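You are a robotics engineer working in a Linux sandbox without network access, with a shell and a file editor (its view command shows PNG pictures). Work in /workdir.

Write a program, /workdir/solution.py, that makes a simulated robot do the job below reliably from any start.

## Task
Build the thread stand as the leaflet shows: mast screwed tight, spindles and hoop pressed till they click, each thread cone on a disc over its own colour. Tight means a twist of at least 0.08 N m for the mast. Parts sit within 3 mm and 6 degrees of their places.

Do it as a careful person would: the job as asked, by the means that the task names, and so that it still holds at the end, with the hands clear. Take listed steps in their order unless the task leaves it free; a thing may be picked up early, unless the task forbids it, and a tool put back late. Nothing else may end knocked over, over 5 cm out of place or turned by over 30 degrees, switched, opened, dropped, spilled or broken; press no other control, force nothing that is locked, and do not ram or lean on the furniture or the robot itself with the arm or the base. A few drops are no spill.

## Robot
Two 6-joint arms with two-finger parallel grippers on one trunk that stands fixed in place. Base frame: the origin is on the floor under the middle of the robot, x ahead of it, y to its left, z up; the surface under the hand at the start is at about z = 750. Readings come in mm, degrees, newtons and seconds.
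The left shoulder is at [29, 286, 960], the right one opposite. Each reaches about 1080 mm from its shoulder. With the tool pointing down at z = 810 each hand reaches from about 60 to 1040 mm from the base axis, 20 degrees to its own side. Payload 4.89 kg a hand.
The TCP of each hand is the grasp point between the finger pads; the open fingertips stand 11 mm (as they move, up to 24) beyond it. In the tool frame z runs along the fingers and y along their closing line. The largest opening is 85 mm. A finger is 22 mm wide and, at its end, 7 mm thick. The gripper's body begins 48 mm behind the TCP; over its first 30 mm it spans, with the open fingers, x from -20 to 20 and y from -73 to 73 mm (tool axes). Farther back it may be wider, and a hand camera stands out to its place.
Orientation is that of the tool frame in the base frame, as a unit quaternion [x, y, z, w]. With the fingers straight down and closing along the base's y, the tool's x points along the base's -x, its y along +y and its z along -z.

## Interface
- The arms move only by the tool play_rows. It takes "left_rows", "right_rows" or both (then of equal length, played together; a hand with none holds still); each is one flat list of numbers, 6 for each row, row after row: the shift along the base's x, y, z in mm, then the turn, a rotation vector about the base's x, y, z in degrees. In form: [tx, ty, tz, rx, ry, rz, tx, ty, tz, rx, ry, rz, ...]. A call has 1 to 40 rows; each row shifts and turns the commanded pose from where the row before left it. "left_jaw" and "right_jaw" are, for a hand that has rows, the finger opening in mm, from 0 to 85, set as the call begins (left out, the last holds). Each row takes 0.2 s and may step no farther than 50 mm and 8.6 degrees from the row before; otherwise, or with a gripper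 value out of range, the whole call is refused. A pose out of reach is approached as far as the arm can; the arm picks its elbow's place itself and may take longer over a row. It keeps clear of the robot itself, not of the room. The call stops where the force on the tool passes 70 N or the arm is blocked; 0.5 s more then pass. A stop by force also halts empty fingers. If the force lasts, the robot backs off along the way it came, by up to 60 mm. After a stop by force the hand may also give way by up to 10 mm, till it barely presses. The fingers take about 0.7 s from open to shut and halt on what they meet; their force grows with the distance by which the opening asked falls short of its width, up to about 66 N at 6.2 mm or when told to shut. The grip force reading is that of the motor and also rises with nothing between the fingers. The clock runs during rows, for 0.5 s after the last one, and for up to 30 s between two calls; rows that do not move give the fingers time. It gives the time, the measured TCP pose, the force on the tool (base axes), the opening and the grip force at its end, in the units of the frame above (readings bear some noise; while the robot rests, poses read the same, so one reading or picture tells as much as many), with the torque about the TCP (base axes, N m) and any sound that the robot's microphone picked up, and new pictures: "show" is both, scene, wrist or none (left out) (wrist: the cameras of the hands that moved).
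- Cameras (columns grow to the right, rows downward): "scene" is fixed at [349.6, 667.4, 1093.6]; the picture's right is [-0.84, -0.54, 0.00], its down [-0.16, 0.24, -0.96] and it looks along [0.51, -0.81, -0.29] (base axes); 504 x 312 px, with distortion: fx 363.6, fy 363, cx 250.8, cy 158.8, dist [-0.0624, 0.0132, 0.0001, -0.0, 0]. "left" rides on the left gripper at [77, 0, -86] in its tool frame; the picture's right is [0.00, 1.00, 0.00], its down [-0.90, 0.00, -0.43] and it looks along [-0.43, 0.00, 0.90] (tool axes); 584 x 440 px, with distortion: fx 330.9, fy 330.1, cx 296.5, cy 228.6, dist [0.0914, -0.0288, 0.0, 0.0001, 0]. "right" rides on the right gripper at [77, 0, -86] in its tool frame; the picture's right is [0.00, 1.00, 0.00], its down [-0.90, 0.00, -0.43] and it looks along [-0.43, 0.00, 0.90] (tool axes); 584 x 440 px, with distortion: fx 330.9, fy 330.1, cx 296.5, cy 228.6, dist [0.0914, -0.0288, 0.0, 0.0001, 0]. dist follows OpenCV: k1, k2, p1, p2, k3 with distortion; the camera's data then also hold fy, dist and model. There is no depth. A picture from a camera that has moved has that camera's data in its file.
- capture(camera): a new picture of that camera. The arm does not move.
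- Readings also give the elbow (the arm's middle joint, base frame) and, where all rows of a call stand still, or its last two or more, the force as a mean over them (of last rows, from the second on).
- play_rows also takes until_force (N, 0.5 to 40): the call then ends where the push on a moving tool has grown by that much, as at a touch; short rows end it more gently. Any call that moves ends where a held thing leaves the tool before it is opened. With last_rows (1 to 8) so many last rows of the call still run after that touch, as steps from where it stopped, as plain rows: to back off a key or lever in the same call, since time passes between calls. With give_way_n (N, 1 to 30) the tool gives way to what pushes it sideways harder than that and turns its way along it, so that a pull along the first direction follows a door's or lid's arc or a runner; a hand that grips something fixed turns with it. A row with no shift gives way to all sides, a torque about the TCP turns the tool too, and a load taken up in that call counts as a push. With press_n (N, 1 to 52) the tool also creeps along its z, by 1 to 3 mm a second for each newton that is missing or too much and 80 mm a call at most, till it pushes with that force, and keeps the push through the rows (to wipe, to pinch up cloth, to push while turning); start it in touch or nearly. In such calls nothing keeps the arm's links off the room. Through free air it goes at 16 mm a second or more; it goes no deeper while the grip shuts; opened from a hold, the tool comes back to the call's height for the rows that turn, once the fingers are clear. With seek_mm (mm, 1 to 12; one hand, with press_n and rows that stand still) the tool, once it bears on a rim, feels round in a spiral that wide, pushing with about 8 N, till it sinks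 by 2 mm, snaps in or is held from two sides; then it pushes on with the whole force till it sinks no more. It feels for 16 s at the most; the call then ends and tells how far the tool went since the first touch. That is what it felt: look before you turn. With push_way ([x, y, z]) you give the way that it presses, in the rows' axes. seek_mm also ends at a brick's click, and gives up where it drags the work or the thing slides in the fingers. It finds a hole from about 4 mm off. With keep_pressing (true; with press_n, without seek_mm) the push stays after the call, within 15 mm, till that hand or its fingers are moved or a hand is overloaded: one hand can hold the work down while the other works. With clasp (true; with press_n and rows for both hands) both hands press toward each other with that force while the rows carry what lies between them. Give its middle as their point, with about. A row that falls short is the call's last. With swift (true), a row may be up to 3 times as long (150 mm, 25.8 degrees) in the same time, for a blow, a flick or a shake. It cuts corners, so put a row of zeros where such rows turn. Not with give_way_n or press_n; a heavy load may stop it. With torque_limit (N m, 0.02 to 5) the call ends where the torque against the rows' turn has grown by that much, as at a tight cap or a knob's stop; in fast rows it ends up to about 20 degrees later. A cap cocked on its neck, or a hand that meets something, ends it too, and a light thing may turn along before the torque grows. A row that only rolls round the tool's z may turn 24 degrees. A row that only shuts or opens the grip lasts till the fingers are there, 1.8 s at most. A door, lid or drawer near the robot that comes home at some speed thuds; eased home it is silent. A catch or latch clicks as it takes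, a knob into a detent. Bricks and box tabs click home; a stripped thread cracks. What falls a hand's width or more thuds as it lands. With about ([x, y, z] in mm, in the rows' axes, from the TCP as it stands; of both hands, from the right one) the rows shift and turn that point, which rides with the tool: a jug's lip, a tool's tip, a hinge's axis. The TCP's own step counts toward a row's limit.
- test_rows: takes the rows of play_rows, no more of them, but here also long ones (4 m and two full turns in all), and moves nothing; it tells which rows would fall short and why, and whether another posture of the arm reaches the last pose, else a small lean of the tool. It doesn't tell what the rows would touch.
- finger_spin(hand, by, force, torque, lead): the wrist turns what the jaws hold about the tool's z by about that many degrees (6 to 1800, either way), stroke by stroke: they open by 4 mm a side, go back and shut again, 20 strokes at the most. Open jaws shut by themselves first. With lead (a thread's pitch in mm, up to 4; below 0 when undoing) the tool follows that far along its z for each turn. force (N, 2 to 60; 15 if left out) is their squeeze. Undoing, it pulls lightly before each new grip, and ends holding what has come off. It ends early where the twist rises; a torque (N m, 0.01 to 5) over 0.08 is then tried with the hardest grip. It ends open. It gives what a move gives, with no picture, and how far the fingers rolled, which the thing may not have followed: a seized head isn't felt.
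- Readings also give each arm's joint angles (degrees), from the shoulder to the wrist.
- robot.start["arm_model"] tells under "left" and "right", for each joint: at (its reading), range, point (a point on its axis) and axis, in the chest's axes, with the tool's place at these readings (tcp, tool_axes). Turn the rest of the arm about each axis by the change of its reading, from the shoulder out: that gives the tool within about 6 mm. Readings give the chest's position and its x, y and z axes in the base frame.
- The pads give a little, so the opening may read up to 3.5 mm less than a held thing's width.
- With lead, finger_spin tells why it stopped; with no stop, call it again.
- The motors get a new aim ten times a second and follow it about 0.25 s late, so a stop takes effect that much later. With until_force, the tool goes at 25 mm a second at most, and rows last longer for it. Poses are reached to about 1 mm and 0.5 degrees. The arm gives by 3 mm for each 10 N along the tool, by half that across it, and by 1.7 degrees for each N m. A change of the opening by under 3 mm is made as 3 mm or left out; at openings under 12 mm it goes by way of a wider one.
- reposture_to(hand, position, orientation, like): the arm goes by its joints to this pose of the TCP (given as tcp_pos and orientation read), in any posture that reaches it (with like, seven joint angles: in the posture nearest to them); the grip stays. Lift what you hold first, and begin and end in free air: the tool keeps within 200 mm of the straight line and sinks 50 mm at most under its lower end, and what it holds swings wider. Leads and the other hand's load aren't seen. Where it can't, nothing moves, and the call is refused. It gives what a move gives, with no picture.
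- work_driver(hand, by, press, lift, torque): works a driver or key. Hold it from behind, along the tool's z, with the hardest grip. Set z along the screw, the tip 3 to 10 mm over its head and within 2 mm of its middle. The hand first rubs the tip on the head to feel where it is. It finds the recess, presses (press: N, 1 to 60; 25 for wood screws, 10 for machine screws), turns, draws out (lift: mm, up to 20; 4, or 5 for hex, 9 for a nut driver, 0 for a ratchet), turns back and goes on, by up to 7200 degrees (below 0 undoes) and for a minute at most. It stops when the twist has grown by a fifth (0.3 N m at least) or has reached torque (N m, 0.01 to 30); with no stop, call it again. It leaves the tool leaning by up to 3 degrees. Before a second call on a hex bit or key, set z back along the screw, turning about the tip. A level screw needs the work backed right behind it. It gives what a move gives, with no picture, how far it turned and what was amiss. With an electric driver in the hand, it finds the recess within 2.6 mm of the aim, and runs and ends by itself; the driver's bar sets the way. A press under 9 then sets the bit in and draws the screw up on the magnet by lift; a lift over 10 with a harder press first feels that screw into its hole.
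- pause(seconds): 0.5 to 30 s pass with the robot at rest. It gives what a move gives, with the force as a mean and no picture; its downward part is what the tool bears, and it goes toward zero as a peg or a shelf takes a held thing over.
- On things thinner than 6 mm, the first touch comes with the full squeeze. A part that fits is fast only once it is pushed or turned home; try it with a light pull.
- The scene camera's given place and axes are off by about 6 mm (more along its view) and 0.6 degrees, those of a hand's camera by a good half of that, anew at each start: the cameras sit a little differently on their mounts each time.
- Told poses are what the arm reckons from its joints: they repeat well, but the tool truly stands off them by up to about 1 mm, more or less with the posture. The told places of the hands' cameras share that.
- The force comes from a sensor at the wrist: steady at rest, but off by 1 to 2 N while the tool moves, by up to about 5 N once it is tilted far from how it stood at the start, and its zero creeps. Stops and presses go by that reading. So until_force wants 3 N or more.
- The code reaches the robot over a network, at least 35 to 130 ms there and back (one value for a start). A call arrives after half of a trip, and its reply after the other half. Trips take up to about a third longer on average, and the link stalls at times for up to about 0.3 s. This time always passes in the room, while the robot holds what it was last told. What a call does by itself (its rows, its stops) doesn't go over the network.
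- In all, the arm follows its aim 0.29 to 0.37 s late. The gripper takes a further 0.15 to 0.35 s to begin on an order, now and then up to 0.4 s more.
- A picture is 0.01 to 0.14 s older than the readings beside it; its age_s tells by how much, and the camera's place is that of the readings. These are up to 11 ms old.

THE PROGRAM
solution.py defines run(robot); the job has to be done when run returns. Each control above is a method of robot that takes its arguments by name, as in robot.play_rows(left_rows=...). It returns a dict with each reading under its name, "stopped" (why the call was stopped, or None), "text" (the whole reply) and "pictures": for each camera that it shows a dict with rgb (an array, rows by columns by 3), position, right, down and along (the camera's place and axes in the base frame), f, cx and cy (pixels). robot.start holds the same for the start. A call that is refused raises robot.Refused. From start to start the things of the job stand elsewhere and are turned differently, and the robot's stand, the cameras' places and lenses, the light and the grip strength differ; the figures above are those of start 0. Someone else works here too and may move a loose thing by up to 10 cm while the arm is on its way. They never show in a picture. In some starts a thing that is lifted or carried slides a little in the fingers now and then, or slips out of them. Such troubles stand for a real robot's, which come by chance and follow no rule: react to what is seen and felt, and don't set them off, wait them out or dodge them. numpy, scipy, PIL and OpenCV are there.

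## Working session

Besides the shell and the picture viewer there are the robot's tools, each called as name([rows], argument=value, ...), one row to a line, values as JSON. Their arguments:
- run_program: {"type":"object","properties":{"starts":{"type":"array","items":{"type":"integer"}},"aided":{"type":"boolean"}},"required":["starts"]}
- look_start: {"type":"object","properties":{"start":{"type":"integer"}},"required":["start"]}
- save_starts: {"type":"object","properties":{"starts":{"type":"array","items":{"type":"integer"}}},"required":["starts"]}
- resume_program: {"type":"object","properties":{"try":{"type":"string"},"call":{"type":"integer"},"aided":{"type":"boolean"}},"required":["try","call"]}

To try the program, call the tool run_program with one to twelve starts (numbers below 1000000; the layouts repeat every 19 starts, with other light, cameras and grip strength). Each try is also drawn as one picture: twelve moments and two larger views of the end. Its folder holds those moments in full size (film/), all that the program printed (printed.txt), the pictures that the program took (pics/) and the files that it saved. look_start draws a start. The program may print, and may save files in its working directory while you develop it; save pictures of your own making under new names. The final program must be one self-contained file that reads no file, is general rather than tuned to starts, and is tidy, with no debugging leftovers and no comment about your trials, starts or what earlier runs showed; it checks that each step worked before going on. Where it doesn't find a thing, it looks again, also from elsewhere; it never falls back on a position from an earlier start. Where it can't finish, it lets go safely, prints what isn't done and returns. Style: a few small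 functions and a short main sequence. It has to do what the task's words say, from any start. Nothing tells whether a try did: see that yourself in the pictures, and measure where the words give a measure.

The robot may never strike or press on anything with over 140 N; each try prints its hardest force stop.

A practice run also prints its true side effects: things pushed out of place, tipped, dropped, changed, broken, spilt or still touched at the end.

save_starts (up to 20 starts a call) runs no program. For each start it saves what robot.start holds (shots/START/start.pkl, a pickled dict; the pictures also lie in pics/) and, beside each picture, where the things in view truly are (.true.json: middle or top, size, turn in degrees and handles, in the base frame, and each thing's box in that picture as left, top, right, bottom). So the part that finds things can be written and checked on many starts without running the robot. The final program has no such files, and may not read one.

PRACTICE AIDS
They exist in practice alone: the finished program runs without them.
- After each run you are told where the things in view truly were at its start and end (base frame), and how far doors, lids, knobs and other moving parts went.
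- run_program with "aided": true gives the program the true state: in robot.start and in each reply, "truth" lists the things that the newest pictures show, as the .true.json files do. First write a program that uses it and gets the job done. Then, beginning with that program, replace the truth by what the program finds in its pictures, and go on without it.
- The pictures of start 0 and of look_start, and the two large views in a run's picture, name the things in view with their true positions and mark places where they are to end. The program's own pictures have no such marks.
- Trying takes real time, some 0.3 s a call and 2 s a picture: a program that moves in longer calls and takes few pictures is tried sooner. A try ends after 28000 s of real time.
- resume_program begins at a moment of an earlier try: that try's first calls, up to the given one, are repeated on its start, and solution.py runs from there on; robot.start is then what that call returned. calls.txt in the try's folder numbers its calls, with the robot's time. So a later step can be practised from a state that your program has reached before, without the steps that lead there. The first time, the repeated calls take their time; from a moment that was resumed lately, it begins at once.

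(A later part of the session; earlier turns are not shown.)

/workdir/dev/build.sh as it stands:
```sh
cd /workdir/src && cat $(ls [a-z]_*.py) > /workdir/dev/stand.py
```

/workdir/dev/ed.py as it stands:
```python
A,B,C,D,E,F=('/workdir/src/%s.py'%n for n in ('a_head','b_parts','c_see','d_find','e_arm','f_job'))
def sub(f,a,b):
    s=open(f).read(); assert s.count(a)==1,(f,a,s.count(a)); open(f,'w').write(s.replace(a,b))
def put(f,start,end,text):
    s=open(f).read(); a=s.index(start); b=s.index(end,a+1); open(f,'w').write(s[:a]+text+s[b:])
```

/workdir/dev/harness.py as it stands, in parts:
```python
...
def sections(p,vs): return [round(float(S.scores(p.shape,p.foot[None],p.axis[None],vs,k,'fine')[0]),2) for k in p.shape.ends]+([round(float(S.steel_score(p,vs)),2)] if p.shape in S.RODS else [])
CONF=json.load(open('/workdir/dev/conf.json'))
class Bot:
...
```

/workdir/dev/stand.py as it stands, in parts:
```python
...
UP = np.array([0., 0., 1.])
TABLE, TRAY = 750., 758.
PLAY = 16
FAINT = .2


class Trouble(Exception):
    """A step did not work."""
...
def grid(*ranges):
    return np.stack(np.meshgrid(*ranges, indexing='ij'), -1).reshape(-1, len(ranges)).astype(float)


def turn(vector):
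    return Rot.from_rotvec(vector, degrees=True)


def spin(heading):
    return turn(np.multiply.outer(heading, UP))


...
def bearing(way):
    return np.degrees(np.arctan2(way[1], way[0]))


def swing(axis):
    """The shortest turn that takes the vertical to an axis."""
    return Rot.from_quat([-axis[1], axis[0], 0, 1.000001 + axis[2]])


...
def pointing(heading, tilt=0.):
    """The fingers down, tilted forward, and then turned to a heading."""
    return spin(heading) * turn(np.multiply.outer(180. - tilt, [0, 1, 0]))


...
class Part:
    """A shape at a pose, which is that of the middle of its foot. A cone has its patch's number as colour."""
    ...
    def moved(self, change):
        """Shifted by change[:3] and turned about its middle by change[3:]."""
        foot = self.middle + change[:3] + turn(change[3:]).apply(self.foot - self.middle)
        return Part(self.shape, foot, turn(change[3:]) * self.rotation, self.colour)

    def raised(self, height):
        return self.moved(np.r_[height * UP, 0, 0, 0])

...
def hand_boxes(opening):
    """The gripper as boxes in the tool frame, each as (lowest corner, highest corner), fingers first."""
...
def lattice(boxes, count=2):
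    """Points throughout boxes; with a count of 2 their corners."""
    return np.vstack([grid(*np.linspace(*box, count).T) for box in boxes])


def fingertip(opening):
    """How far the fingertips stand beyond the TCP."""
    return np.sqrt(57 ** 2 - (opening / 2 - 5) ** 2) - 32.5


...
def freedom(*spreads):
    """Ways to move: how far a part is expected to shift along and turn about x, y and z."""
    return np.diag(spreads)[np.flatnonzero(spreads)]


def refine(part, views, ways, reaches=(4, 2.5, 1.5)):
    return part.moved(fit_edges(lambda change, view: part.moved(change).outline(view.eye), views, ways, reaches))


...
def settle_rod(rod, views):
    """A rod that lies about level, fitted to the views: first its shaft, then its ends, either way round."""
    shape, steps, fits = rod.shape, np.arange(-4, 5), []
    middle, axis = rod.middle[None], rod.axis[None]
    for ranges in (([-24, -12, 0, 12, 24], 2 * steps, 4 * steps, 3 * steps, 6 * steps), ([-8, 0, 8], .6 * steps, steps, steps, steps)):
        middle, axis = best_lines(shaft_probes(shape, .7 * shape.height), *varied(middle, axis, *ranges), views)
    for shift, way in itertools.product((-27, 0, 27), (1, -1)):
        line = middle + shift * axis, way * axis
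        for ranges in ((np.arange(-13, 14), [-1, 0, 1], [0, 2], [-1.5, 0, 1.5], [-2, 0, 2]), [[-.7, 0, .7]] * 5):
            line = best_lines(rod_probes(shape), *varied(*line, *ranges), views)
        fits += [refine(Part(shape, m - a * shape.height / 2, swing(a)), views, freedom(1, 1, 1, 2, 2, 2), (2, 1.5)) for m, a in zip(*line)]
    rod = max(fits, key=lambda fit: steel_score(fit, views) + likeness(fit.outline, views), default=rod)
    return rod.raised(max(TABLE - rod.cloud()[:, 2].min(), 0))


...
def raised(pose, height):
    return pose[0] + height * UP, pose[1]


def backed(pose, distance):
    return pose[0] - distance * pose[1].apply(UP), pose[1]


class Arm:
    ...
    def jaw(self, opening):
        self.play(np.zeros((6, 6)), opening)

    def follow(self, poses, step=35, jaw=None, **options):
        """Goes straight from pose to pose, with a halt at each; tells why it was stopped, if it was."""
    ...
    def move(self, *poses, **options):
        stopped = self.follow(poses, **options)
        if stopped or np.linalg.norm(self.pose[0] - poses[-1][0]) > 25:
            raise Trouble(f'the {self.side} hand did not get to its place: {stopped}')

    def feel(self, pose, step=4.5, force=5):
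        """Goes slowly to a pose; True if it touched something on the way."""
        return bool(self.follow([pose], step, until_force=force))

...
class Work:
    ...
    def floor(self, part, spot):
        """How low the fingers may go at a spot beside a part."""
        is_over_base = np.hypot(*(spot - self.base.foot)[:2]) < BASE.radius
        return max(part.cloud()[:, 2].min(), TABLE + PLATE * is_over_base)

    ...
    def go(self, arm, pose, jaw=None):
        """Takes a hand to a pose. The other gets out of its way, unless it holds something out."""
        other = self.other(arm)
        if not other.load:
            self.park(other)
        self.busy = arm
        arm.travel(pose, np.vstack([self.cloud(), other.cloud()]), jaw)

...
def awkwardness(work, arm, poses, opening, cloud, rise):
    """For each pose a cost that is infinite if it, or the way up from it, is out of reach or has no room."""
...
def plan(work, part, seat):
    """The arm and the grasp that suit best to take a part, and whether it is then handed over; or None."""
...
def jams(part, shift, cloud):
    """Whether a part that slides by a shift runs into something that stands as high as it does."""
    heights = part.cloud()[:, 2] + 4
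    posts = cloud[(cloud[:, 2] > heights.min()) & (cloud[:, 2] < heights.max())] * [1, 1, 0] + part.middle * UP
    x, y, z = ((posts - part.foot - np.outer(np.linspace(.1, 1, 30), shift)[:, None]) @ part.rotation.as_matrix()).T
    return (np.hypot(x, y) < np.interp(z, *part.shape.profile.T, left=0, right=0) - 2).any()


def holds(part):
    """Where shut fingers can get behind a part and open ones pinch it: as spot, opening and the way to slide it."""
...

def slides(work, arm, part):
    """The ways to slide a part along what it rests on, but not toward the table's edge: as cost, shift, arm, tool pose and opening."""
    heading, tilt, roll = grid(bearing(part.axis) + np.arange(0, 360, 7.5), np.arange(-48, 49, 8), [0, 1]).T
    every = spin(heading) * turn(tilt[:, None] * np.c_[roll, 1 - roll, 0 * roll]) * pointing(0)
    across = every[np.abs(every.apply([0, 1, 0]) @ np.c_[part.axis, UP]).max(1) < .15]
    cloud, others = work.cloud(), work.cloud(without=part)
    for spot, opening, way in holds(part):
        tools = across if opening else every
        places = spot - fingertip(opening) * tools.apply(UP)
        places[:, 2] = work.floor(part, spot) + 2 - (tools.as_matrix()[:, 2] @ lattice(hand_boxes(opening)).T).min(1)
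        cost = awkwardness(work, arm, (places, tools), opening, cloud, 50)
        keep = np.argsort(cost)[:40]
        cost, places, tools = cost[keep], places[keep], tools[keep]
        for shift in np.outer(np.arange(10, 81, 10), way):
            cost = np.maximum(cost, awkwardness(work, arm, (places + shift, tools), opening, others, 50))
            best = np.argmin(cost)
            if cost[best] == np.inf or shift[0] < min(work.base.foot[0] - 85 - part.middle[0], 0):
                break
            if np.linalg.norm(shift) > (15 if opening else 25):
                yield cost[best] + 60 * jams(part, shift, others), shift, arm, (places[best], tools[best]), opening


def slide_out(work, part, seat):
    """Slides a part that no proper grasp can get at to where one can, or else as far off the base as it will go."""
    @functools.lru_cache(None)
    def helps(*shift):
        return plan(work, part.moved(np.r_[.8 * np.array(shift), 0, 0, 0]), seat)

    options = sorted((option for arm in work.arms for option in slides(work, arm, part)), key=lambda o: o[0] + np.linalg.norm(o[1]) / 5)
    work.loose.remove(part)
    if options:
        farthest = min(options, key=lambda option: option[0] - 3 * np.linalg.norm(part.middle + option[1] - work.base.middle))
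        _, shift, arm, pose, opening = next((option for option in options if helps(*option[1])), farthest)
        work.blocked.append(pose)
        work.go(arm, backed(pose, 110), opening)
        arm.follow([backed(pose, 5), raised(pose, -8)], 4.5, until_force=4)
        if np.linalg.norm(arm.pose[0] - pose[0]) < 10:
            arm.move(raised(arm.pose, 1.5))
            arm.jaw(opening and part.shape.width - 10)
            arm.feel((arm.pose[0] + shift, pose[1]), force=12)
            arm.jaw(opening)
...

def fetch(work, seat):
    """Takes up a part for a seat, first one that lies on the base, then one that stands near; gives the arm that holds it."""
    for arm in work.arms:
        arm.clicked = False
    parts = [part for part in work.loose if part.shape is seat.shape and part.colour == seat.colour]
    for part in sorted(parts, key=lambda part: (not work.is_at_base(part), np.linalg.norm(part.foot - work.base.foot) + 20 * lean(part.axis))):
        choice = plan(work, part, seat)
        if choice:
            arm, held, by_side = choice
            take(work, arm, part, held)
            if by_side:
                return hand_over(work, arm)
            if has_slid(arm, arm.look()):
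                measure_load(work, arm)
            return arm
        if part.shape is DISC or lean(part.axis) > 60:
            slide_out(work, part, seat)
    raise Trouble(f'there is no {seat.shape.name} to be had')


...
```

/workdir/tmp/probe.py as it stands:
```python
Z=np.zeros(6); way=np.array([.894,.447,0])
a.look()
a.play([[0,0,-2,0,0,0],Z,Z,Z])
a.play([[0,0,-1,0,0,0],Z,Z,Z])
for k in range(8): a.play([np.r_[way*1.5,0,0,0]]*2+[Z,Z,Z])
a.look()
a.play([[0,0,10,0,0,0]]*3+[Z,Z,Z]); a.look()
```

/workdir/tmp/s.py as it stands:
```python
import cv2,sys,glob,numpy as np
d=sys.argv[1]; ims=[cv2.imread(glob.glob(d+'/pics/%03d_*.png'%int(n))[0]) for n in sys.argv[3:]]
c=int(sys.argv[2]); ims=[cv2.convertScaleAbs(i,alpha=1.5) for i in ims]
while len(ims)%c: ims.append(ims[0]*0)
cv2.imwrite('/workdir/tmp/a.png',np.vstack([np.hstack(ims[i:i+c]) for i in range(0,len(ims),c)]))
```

```bash
cd /workdir; mkdir -p old/ctx11; cp src/*.py old/ctx11/; cat > tmp/e.py <<'EOF'
import sys; sys.path.insert(0,'/workdir/dev')
from ed import *
sub(D,"""        fits += [refine(Part(shape, m - a * shape.height / 2, swing(a)), views, freedom(1, 1, 1, 2, 2, 2), (2, 1.5)) for m, a in zip(*line)]
""","""        fits += [refine(Part(shape, m - a * shape.height / 2 - 1.5 * UP, swing(a)), views, freedom(2, 2, 2, 3, 3, 3), (3, 2, 1.5))
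                 for m, a in zip(*line)]
""")
put(F,"def slides(work, arm, part):","def fetch(",'''def slides(work, arm, part):
    """The ways to push a part, or pinch and lift it, aside, but not toward the table's edge: as cost, shift, arm, tool pose and opening."""
    heading, tilt, roll = grid(bearing(part.axis) + np.arange(0, 360, 7.5), np.arange(-48, 49, 8), [0, 1]).T
    every = spin(heading) * turn(tilt[:, None] * np.c_[roll, 1 - roll, 0 * roll]) * pointing(0)
    across = every[np.abs(every.apply([0, 1, 0]) @ np.c_[part.axis, UP]).max(1) < .15]
    corners = np.outer(np.clip(-60 * across.apply([1, 0, 0])[:, 2], -11, 11), [1, 0, 0])
    cloud, others = work.cloud(), work.cloud(without=part)
    for spot, opening, way in holds(part):
        tools, corner, lift = (across, corners, HOP) if opening else (every, 0, 0)
        places = spot - tools.apply(corner + fingertip(opening) * UP)
        places[:, 2] = work.floor(part, spot) + 2 - (tools.as_matrix()[:, 2] @ lattice(hand_boxes(opening)).T).min(1)
        cost = awkwardness(work, arm, (places, tools), opening, cloud, 50)
        keep = np.argsort(cost)[:40]
        cost, places, tools = cost[keep], places[keep], tools[keep]
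        for shift in np.outer(np.arange(10, 81, 10), way):
            cost = np.maximum(cost, awkwardness(work, arm, (places + shift + lift * UP, tools), opening, others, 50))
            best = np.argmin(cost)
            if cost[best] == np.inf or shift[0] < min(work.base.foot[0] - 85 - part.middle[0], 0):
                break
            if np.linalg.norm(shift) > (15 if opening else 25):
                yield cost[best] + 60 * jams(part.raised(lift), shift, others), shift, arm, (places[best], tools[best]), opening


def slide_out(work, part, seat):
    """Shifts a part that no proper grasp can get at to where one can, or else as far off the base as it will go."""
    @functools.lru_cache(None)
    def helps(*shift):
        return plan(work, part.moved(np.r_[.8 * np.array(shift), 0, 0, 0]), seat)

    options = sorted((option for arm in work.arms for option in slides(work, arm, part)), key=lambda o: o[0] + np.linalg.norm(o[1]) / 5)
    work.loose.remove(part)
    if options:
        farthest = min(options, key=lambda option: option[0] - 3 * np.linalg.norm(part.middle + option[1] - work.base.middle))
        _, shift, arm, pose, opening = next((option for option in options if helps(*option[1])), farthest)
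        work.blocked.append(pose)
        work.go(arm, backed(pose, 110), opening)
        arm.follow([backed(pose, 5), raised(pose, -8)], 4.5, until_force=4)
        if np.linalg.norm(arm.pose[0] - pose[0]) < 10:
            arm.move(raised(arm.pose, 1))
            arm.jaw(opening and part.shape.width - 10)
            for step in (HOP * UP, shift, -HOP * UP) if opening else [shift]:
                arm.feel((arm.pose[0] + step, pose[1]), force=12 if step is shift else 6)
            arm.jaw(opening)
        arm.move(backed(arm.pose, 60))
        raise Trouble(f'the {part.shape.name} had to be shifted')


''')
sub(A,"PLAY = 16\n","PLAY = 16\nHOP = 18\n")
EOF
python3 tmp/e.py && sh dev/build.sh && cat dev/harness.py && grep -n "slid out" tmp/s*.py dev/*.py | grep -v stand.py
```

```text
"""dev only: runs stand.py with a log of calls and of what the functions found"""
import sys, time, traceback, pickle, json, numpy as np
import stand as S
np.set_printoptions(precision=1,suppress=True,linewidth=200,floatmode='fixed')
LOG=open('log.txt','w'); STATE={'truth':[],'n':0,'t':0}
def say(*a): print(*a,file=LOG,flush=True)
def P(p):
    if p is None: return 'None'
    e=''
    T=[t for t in STATE['truth'] if p.shape.name in t['name'].split()[-1]]
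    if T:
        c=p.middle if p.shape is not S.BASE else p.foot+[0,0,18]
        d=min((c-t['centre'] for t in T),key=np.linalg.norm); e=' err%s'%d
    return '%s%s%s l%.0f h%.0f%s'%(p.shape.name,'' if p.colour is None else p.colour,p.foot,S.lean(p.axis),S.heading_of(p.rotation*S.pointing(0)),e)
def sections(p,vs): return [round(float(S.scores(p.shape,p.foot[None],p.axis[None],vs,k,'fine')[0]),2) for k in p.shape.ends]+([round(float(S.steel_score(p,vs)),2)] if p.shape in S.RODS else [])
CONF=json.load(open('/workdir/dev/conf.json'))
class Bot:
    def play_rows(s,**kw):
        """dev only: lets the load fall on purpose in the middle of a carry"""
        h='left' if 'left_rows' in kw else 'right'; arm=[a for a in STATE['work'].arms if a.side==h][0]; rows=kw[h+'_rows']; play=s.__getattr__('play_rows')
        if arm.load and sys._getframe(5).f_code.co_name=='travel' and sys._getframe(7).f_code.co_name=='hover' and len(rows)>36 and not STATE.get('handed'):
            name=arm.load.shape.name; s.count[name]=s.count.get(name,0)+1
            if s.count[name] in s.drops.get(name,()):
                k=int(s.rng.integers(1,len(rows)//6-1))
                if s.rng.uniform()<CONF.get('late',0):
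                    R=np.reshape(rows,(-1,6))[:,:3]; d=np.hypot(*(arm.pose[0]+np.cumsum(R,0)-STATE['work'].base.foot)[:,:2].T); ks=np.flatnonzero((d<85)&(np.hypot(*R[:,:2].T)>1))
                    if len(ks): k=max(int(s.rng.choice(ks)),1)
                say('INJECT',name,k,len(rows)//6)
                play(**{h+'_rows':rows[:6*k]}); play(**{h+'_rows':rows[6*k:6*k+6]+[0.]*12,h+'_jaw':arm.load.shape.width+10})
                r=play(**{h+'_rows':[0.]*30,h+'_jaw':max(arm.load.shape.width-10,0)}); return {**r,'stopped':'the held thing left the tool'}
        return play(**kw)
    def __init__(s,r):
        s.rng=np.random.default_rng(int(sum(r.start['right_tcp_pos'])*10+sum(r.start['chest position'])*100)+CONF.get('seed',0)); s.count={}
        s.drops={k:[int(x) for x in s.rng.choice(np.arange(1,v[1]+1),v[0],replace=False)] for k,v in CONF.get('drop',{}).items()}; s.r=r; s.start=r.start; s.Refused=r.Refused; STATE['truth']=r.start.get('truth',[]); STATE['last']=r.start
    def __getattr__(s,name):
        def call(**kw):
            r=out=getattr(s.r,name)(**kw); STATE['n']+=1
            if name=='capture': r={**STATE['last'],**r,'text':''}
            STATE['t']=r['clock']; STATE['last']=r
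            if r['clock']>CONF.get('limit',3000): raise RuntimeError('cut off')
            if r.get('truth'): STATE['truth']=r['truth']
            h=kw.get('hand') or kw.get('camera') or ('left' if 'left_rows' in kw else 'right')
            if h=='scene': return r
            opts={k.split('_',1)[1] if k.startswith(h) else k:(len(v)//6 if k.endswith('rows') else round(v,1) if isinstance(v,float) else v) for k,v in kw.items() if k not in('hand','camera','about','push_way')}
            lines=[l[:260] for l in r['text'].split('\n') if l and not l.startswith(('left_','right_','chest','clock','truth','pictures','left joints','right joints')) and 'joints allow' not in l and 'stops so far' not in l]
            R=S.Rot.from_quat(r[h+'_orientation'])
            if name!='capture': say('  #%d t%.0f %s %s'%(STATE['n'],r['clock'],h[0],name[:4]),' '.join('%s=%s'%x for x in opts.items()),np.array(r[h+'_tcp_pos']),'h%.0f l%.0f'%(S.heading_of(R),S.lean(-R.apply(S.UP))),'F',np.array(r[h+'_ft_force']),'Mz',r[h+'_moment'][2],'w',r[h+'_grip_width'],r[h+'_finger_force'],lines or '')
            if name=='capture':
                say('  #%d picture'%STATE['n']); json.dump({'tcp':r[h+'_tcp_pos'],'q':r[h+'_orientation'],'w':r[h+'_grip_width'],'truth':r.get('truth',[]),'mount':[a.mount.tolist() for a in STATE['work'].arms if a.side==h][0],'steel':[np.array(a.steel).tolist() for a in STATE['work'].arms if a.side==h][0]},open('c%03d.json'%STATE['n'],'w'))
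            return out
        return call
def spy(name,show):
    f=getattr(S,name,None)
    if f is None: return
    def g(*a,**k):
        t=time.process_time(); out=f(*a,**k); t=time.process_time()-t
        try: say(name,show(out,*a),'(%.1fs)'%t if t>.5 else '')
        except Exception as e: say(name,'?',repr(e))
        return out
    setattr(S,name,g)
def run(robot,main=None):
    W=S.Work.__init__
    def init(s,r): W(s,r); STATE['work']=s
    S.Work.__init__=init
    L=lambda p,vs:' m%.2f'%S.likeness(p.outline,vs)
    spy('calibrate',lambda o,b,m,vs,d:P(o[0])+' '+str(np.round(o[1],2).tolist())+''.join(L(o[0],[v]) for v in vs))
    admit=S.Work.admit
    def admit_(w,parts,vs,col):
        n=len(w.loose); admit(w,parts,vs,col)
        for p in w.loose[n:]: say('found',P(p)+L(p,vs)+(str(sections(p,vs)) if p.shape.height>100 else ''))
    S.Work.admit=admit_
    spy('find_parts',lambda o,w,a,sh,vs,c:'%s missing %d at %s round %d'%(sh.name,w.missing(sh),c[:2],w.rounds))
    spy('lying_rods',lambda o,sh,vs,c:' | '.join('%s %.2f'%(p.middle,S.steel_scores(S.shaft_probes(sh,.7*sh.height),[p.middle],[p.axis],vs)[0]) for p in o))
    spy('settle_rod',lambda o,r,vs:P(o)+L(o,vs)+str(sections(o,vs))+' axis%s'%np.round(o.axis,2).tolist())
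    spy('plan',lambda o,w,p,g:P(p)+' -> '+('None' if o is None else o[0].side+' held '+str(o[1].foot)+' t%.0f'%(180-S.lean(o[1].axis))+' side'*o[2]))
    spy('recheck',lambda o,p,v,r:P(o)+' d%s'%(o.foot-p.foot)[:2]+L(o,[v]))
    spy('fit_load',lambda o,l,vs:'n%d gain %.2f d%s sw%.1f '%(len(vs),o[1],o[0].foot-l.foot,(o[0].rotation*l.rotation.inv()).as_rotvec(degrees=True)[1])+str(sections(o[0],vs))+' '+P(o[0].carried(vs[-1].pose)))
    spy('check_base',lambda o,w,a,v,b:str(o)+' '+P(w.base)+L(w.base,[v]))
    spy('hover',lambda o,*a:'rest %s'%o[0])
    spy('is_real',lambda o,p,vs:'%s'%o if 0 else 1/0) if 0 else None
    spy('slide_out',lambda o,*a:'none')
    take=S.take
    def take_(w,a,p,h): STATE['handed']=S.lean(p.axis)>5 or not any(np.hypot(*(p.foot[:2]-w.layout).T).min()<25 for _ in [0]); return take(w,a,p,h)
    S.take=take_
    spy('thread_bites',lambda o,*a:o)
    spy('is_caught',lambda o,*a:o)
    seats=S.seats; S.seats=lambda w:[x for x in seats(w) if x.shape.name in CONF.get('shapes',[x.shape.name])]
    spy('lower',lambda o,*a:o)
    spy('is_on',lambda o,*a:o)
    seen=S.is_seen
    def is_seen(p,vs,*a):
        o=seen(p,vs,*a); who=sys._getframe(1).f_code.co_name; up=sys._getframe(2).f_code.co_name
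        if who=='shows' or (not o and who in('recheck','check_base','<genexpr>') and up!='detect'): say('is_seen',o,P(p),L(p,vs),sections(p,vs))
        if who=='shows' and p.shape in(S.DISC,S.CONE):
            w=STATE['work']; E=[x.carried(w.base.pose) for x in seats(w) if x.shape is p.shape and not any(np.linalg.norm(x.foot-m.foot)<1 for m in w.mounted)]
            say('EMPTY',p.shape.name,len(vs),'true %.2f'%S.likeness(p.outline,vs),' '.join('%.2f'%S.likeness(S.refine(x,vs,S.freedom(1,1,1,1,1,0)).outline,vs) for x in E))
        return o
    S.is_seen=is_seen
    put=S.put_on; puts={}
    def put_on(w,arm,seat):
        n=seat.shape.name; puts[n]=puts.get(n,0)+1; rng=arm.robot.rng
        if n not in STATE.setdefault('ring',{}): c=CONF.get('ring',{}).get(n,[0,1]); STATE['ring'][n]=rng.choice(np.arange(1,c[1]+1),c[0],replace=False)
        if puts[n] in STATE['ring'][n]:
            say('INJECT ring',n); goal=S.resting(w,seat); side=rng.choice([-1,1]); d=S.spin(side*rng.uniform(15,30)).apply(goal.foot-w.base.foot)*[1,1,0]
            goal=S.Part(seat.shape,w.base.foot+d*.62+(32 if n=='spindle' else 125)*S.UP)
            c,pose=S.best_placing(w,arm,arm.load,goal,w.cloud())
            if c<np.inf:
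                w.go(arm,S.raised(pose,40)); arm.feel(pose); wd=arm.load.shape.width; arm.load=None
                if n=='spindle': arm.play([np.r_[0,0,0,S.unit(d)*4*side]]*2+[np.zeros(6)]*2)
                arm.jaw(wd+22); raise S.Trouble('injected')
        return put(w,arm,seat)
    S.put_on=put_on
    ison=S.is_on
    def is_on(w,arm,seat):
        o=ison(w,arm,seat)
        if CONF.get('wide') and o and arm.robot.rng.uniform()<CONF['wide']:
            vs=w.views(arm,w.base.foot+40*S.UP,S.WIDE); f=lambda x:'%.2f'%S.likeness(S.refine(x.carried(w.base.pose),vs,S.freedom(1,1,1,1,1,0)).outline,vs)
            say('EMPTY',seat.shape.name,3,'true',f(seat),*[f(x) for x in seats(w) if x.shape is seat.shape and not any(np.linalg.norm(x.foot-m.foot)<1 for m in w.mounted)])
        return o
    S.is_on=is_on
    def loud(*a):
        say('PRINT',*a); print('t%.0f'%STATE['t'],*a)
    S.print=loud
    t=time.time()
    try: (main or globals().get(CONF.get('main','')) or S.run)(Bot(robot))
    except Exception: say(traceback.format_exc()); print(traceback.format_exc()[-300:])
    say('END real %.0f cpu %.0f sim %.0f'%(time.time()-t,time.process_time(),STATE['t']))

def dataset(robot):
    """drops rods on purpose round the base and takes pictures of them"""
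    work=S.Work(robot); rng=robot.rng; S.prepare(work); seats=S.seats(work); notes=[]
    def drop(seat):
        arm=S.fetch(work,seat); pose=S.best_placing(work,arm,arm.load,S.resting(work,seat),work.cloud())[1]
        t=rng.uniform(.25,.95); a=arm.pose; b=S.raised(pose,seat.shape.entry-seat.shape.rest+20); p=a[0]*(1-t)+b[0]*t; p[2]=max(a[0][2],b[0][2])+rng.uniform(0,25)
        if np.hypot(*(p-work.base.foot)[:2])<60 and work.mounted: p[2]+=100
        work.go(arm,(p,a[1])); w=arm.load.shape.width; arm.load=None
        arm.play([[*(S.unit(b[0]-a[0])*[15,15,0]),0,0,0]]*3,w+14); arm.move(S.raised(arm.pose,90)); return p
    def record(kind,centre):
        arm=work.nearest_arm(centre); n=STATE['n']; work.views(arm,centre); notes.append({'kind':kind,'centre':list(map(float,centre)),'from':n,'to':STATE['n'],'base':[*map(float,work.base.foot),float(S.heading_of(work.base.rotation*S.pointing(0)))]})
    def close(kind,m):
        arm=work.nearest_arm(m); n=STATE['n']
        for h,p in ((-70,30),(0,45),(0,8),(70,30)): work.view(arm,m,h,p,270)
        notes.append({'kind':kind,'centre':list(map(float,m)),'from':n,'to':STATE['n']})
    with_mast=rng.uniform()<.6
    if with_mast: S.insist(work,S.mount,seats[0])
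    else:
        p=drop(seats[0]); record('mast',p*[1,1,0]+[0,0,750])
        for r in S.lying_rods(S.MAST,work.views(work.busy,p*[1,1,0]+[0,0,750]),p*[1,1,0]+[0,0,750])[:1]: close('mastclose',r.middle)
    for k in rng.choice(6,3,replace=False):
        try: p=drop(seats[1+k]); record('far',p*[1,1,0]+[0,0,750])
        except S.Trouble as e: say('PRINT',e); S.free_hands(work)
    record('far',work.base.foot+[-60,-110,0]); record('far',work.base.foot+[-100,0,0])
    for t in [t for t in STATE['truth'] if t['name']=='spindle' and t['tilt']>20]: close('close',np.array(t['centre'])+rng.normal(0,5,3))
    json.dump(notes,open('notes.json','w'))

def resumed(robot):
    """goes on from a half built stand"""
    st=pickle.load(open('/workdir/shots/0/start.pkl','rb')); robot.start={'arm_model':st['arm_model'],**robot.start}
    work=S.Work(robot); right,left=work.arms
    for a in work.arms:
        if a.pose[0][2]<1040: a.jaw(a.opening+16); a.move(S.raised(a.pose,1040-a.pose[0][2]))
    S.measure_base(work,right,False); S.measure_base(work,left,False)
    seats=S.seats(work); views=work.views(right,work.base.foot+40*S.UP,S.WIDE)
    m=[S.likeness(s.carried(work.base.pose).outline,views) for s in seats]; say('SEATS',np.round(m,2).tolist())
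    work.mounted=[s for s,x in zip(seats,m) if x>min(m)]
    S.search(work,[S.DISC,S.CONE],work.base.foot+[-60,235,0]); S.search(work,[S.HOOP],work.base.foot+[-60,-225,0]); work.layout=work.cloud()[:,:2]
    S.search(work,[S.MAST,S.SPINDLE],work.base.foot)
    for s in seats:
        if s not in work.mounted and not S.insist(work,S.mount,s): break
    S.insist(work,S.withdraw)

def probe(robot):
    st=pickle.load(open('/workdir/shots/0/start.pkl','rb')); robot.start={'arm_model':st['arm_model'],**robot.start}
    work=S.Work(robot); a=work.arms[0]; exec(open('/workdir/tmp/probe.py').read(),{**vars(S),'a':a,'work':work,'say':say,'robot':robot})
```

```bash
cd /workdir; cat solution.py; for k in 3 11; do (timeout 500 dev/py dev/mock.py $k 2>&1 | tail -3) & done; wait
```

```text
import sys; sys.path.insert(0,'/workdir/dev')
from harness import run
t737 The stand is built.
layout 11 -1 0 parts 20 mounted 20 OK sim 745 tight 15
t749 The stand is built.
layout 3 -1 0 parts 20 mounted 20 OK sim 756 tight 24
```

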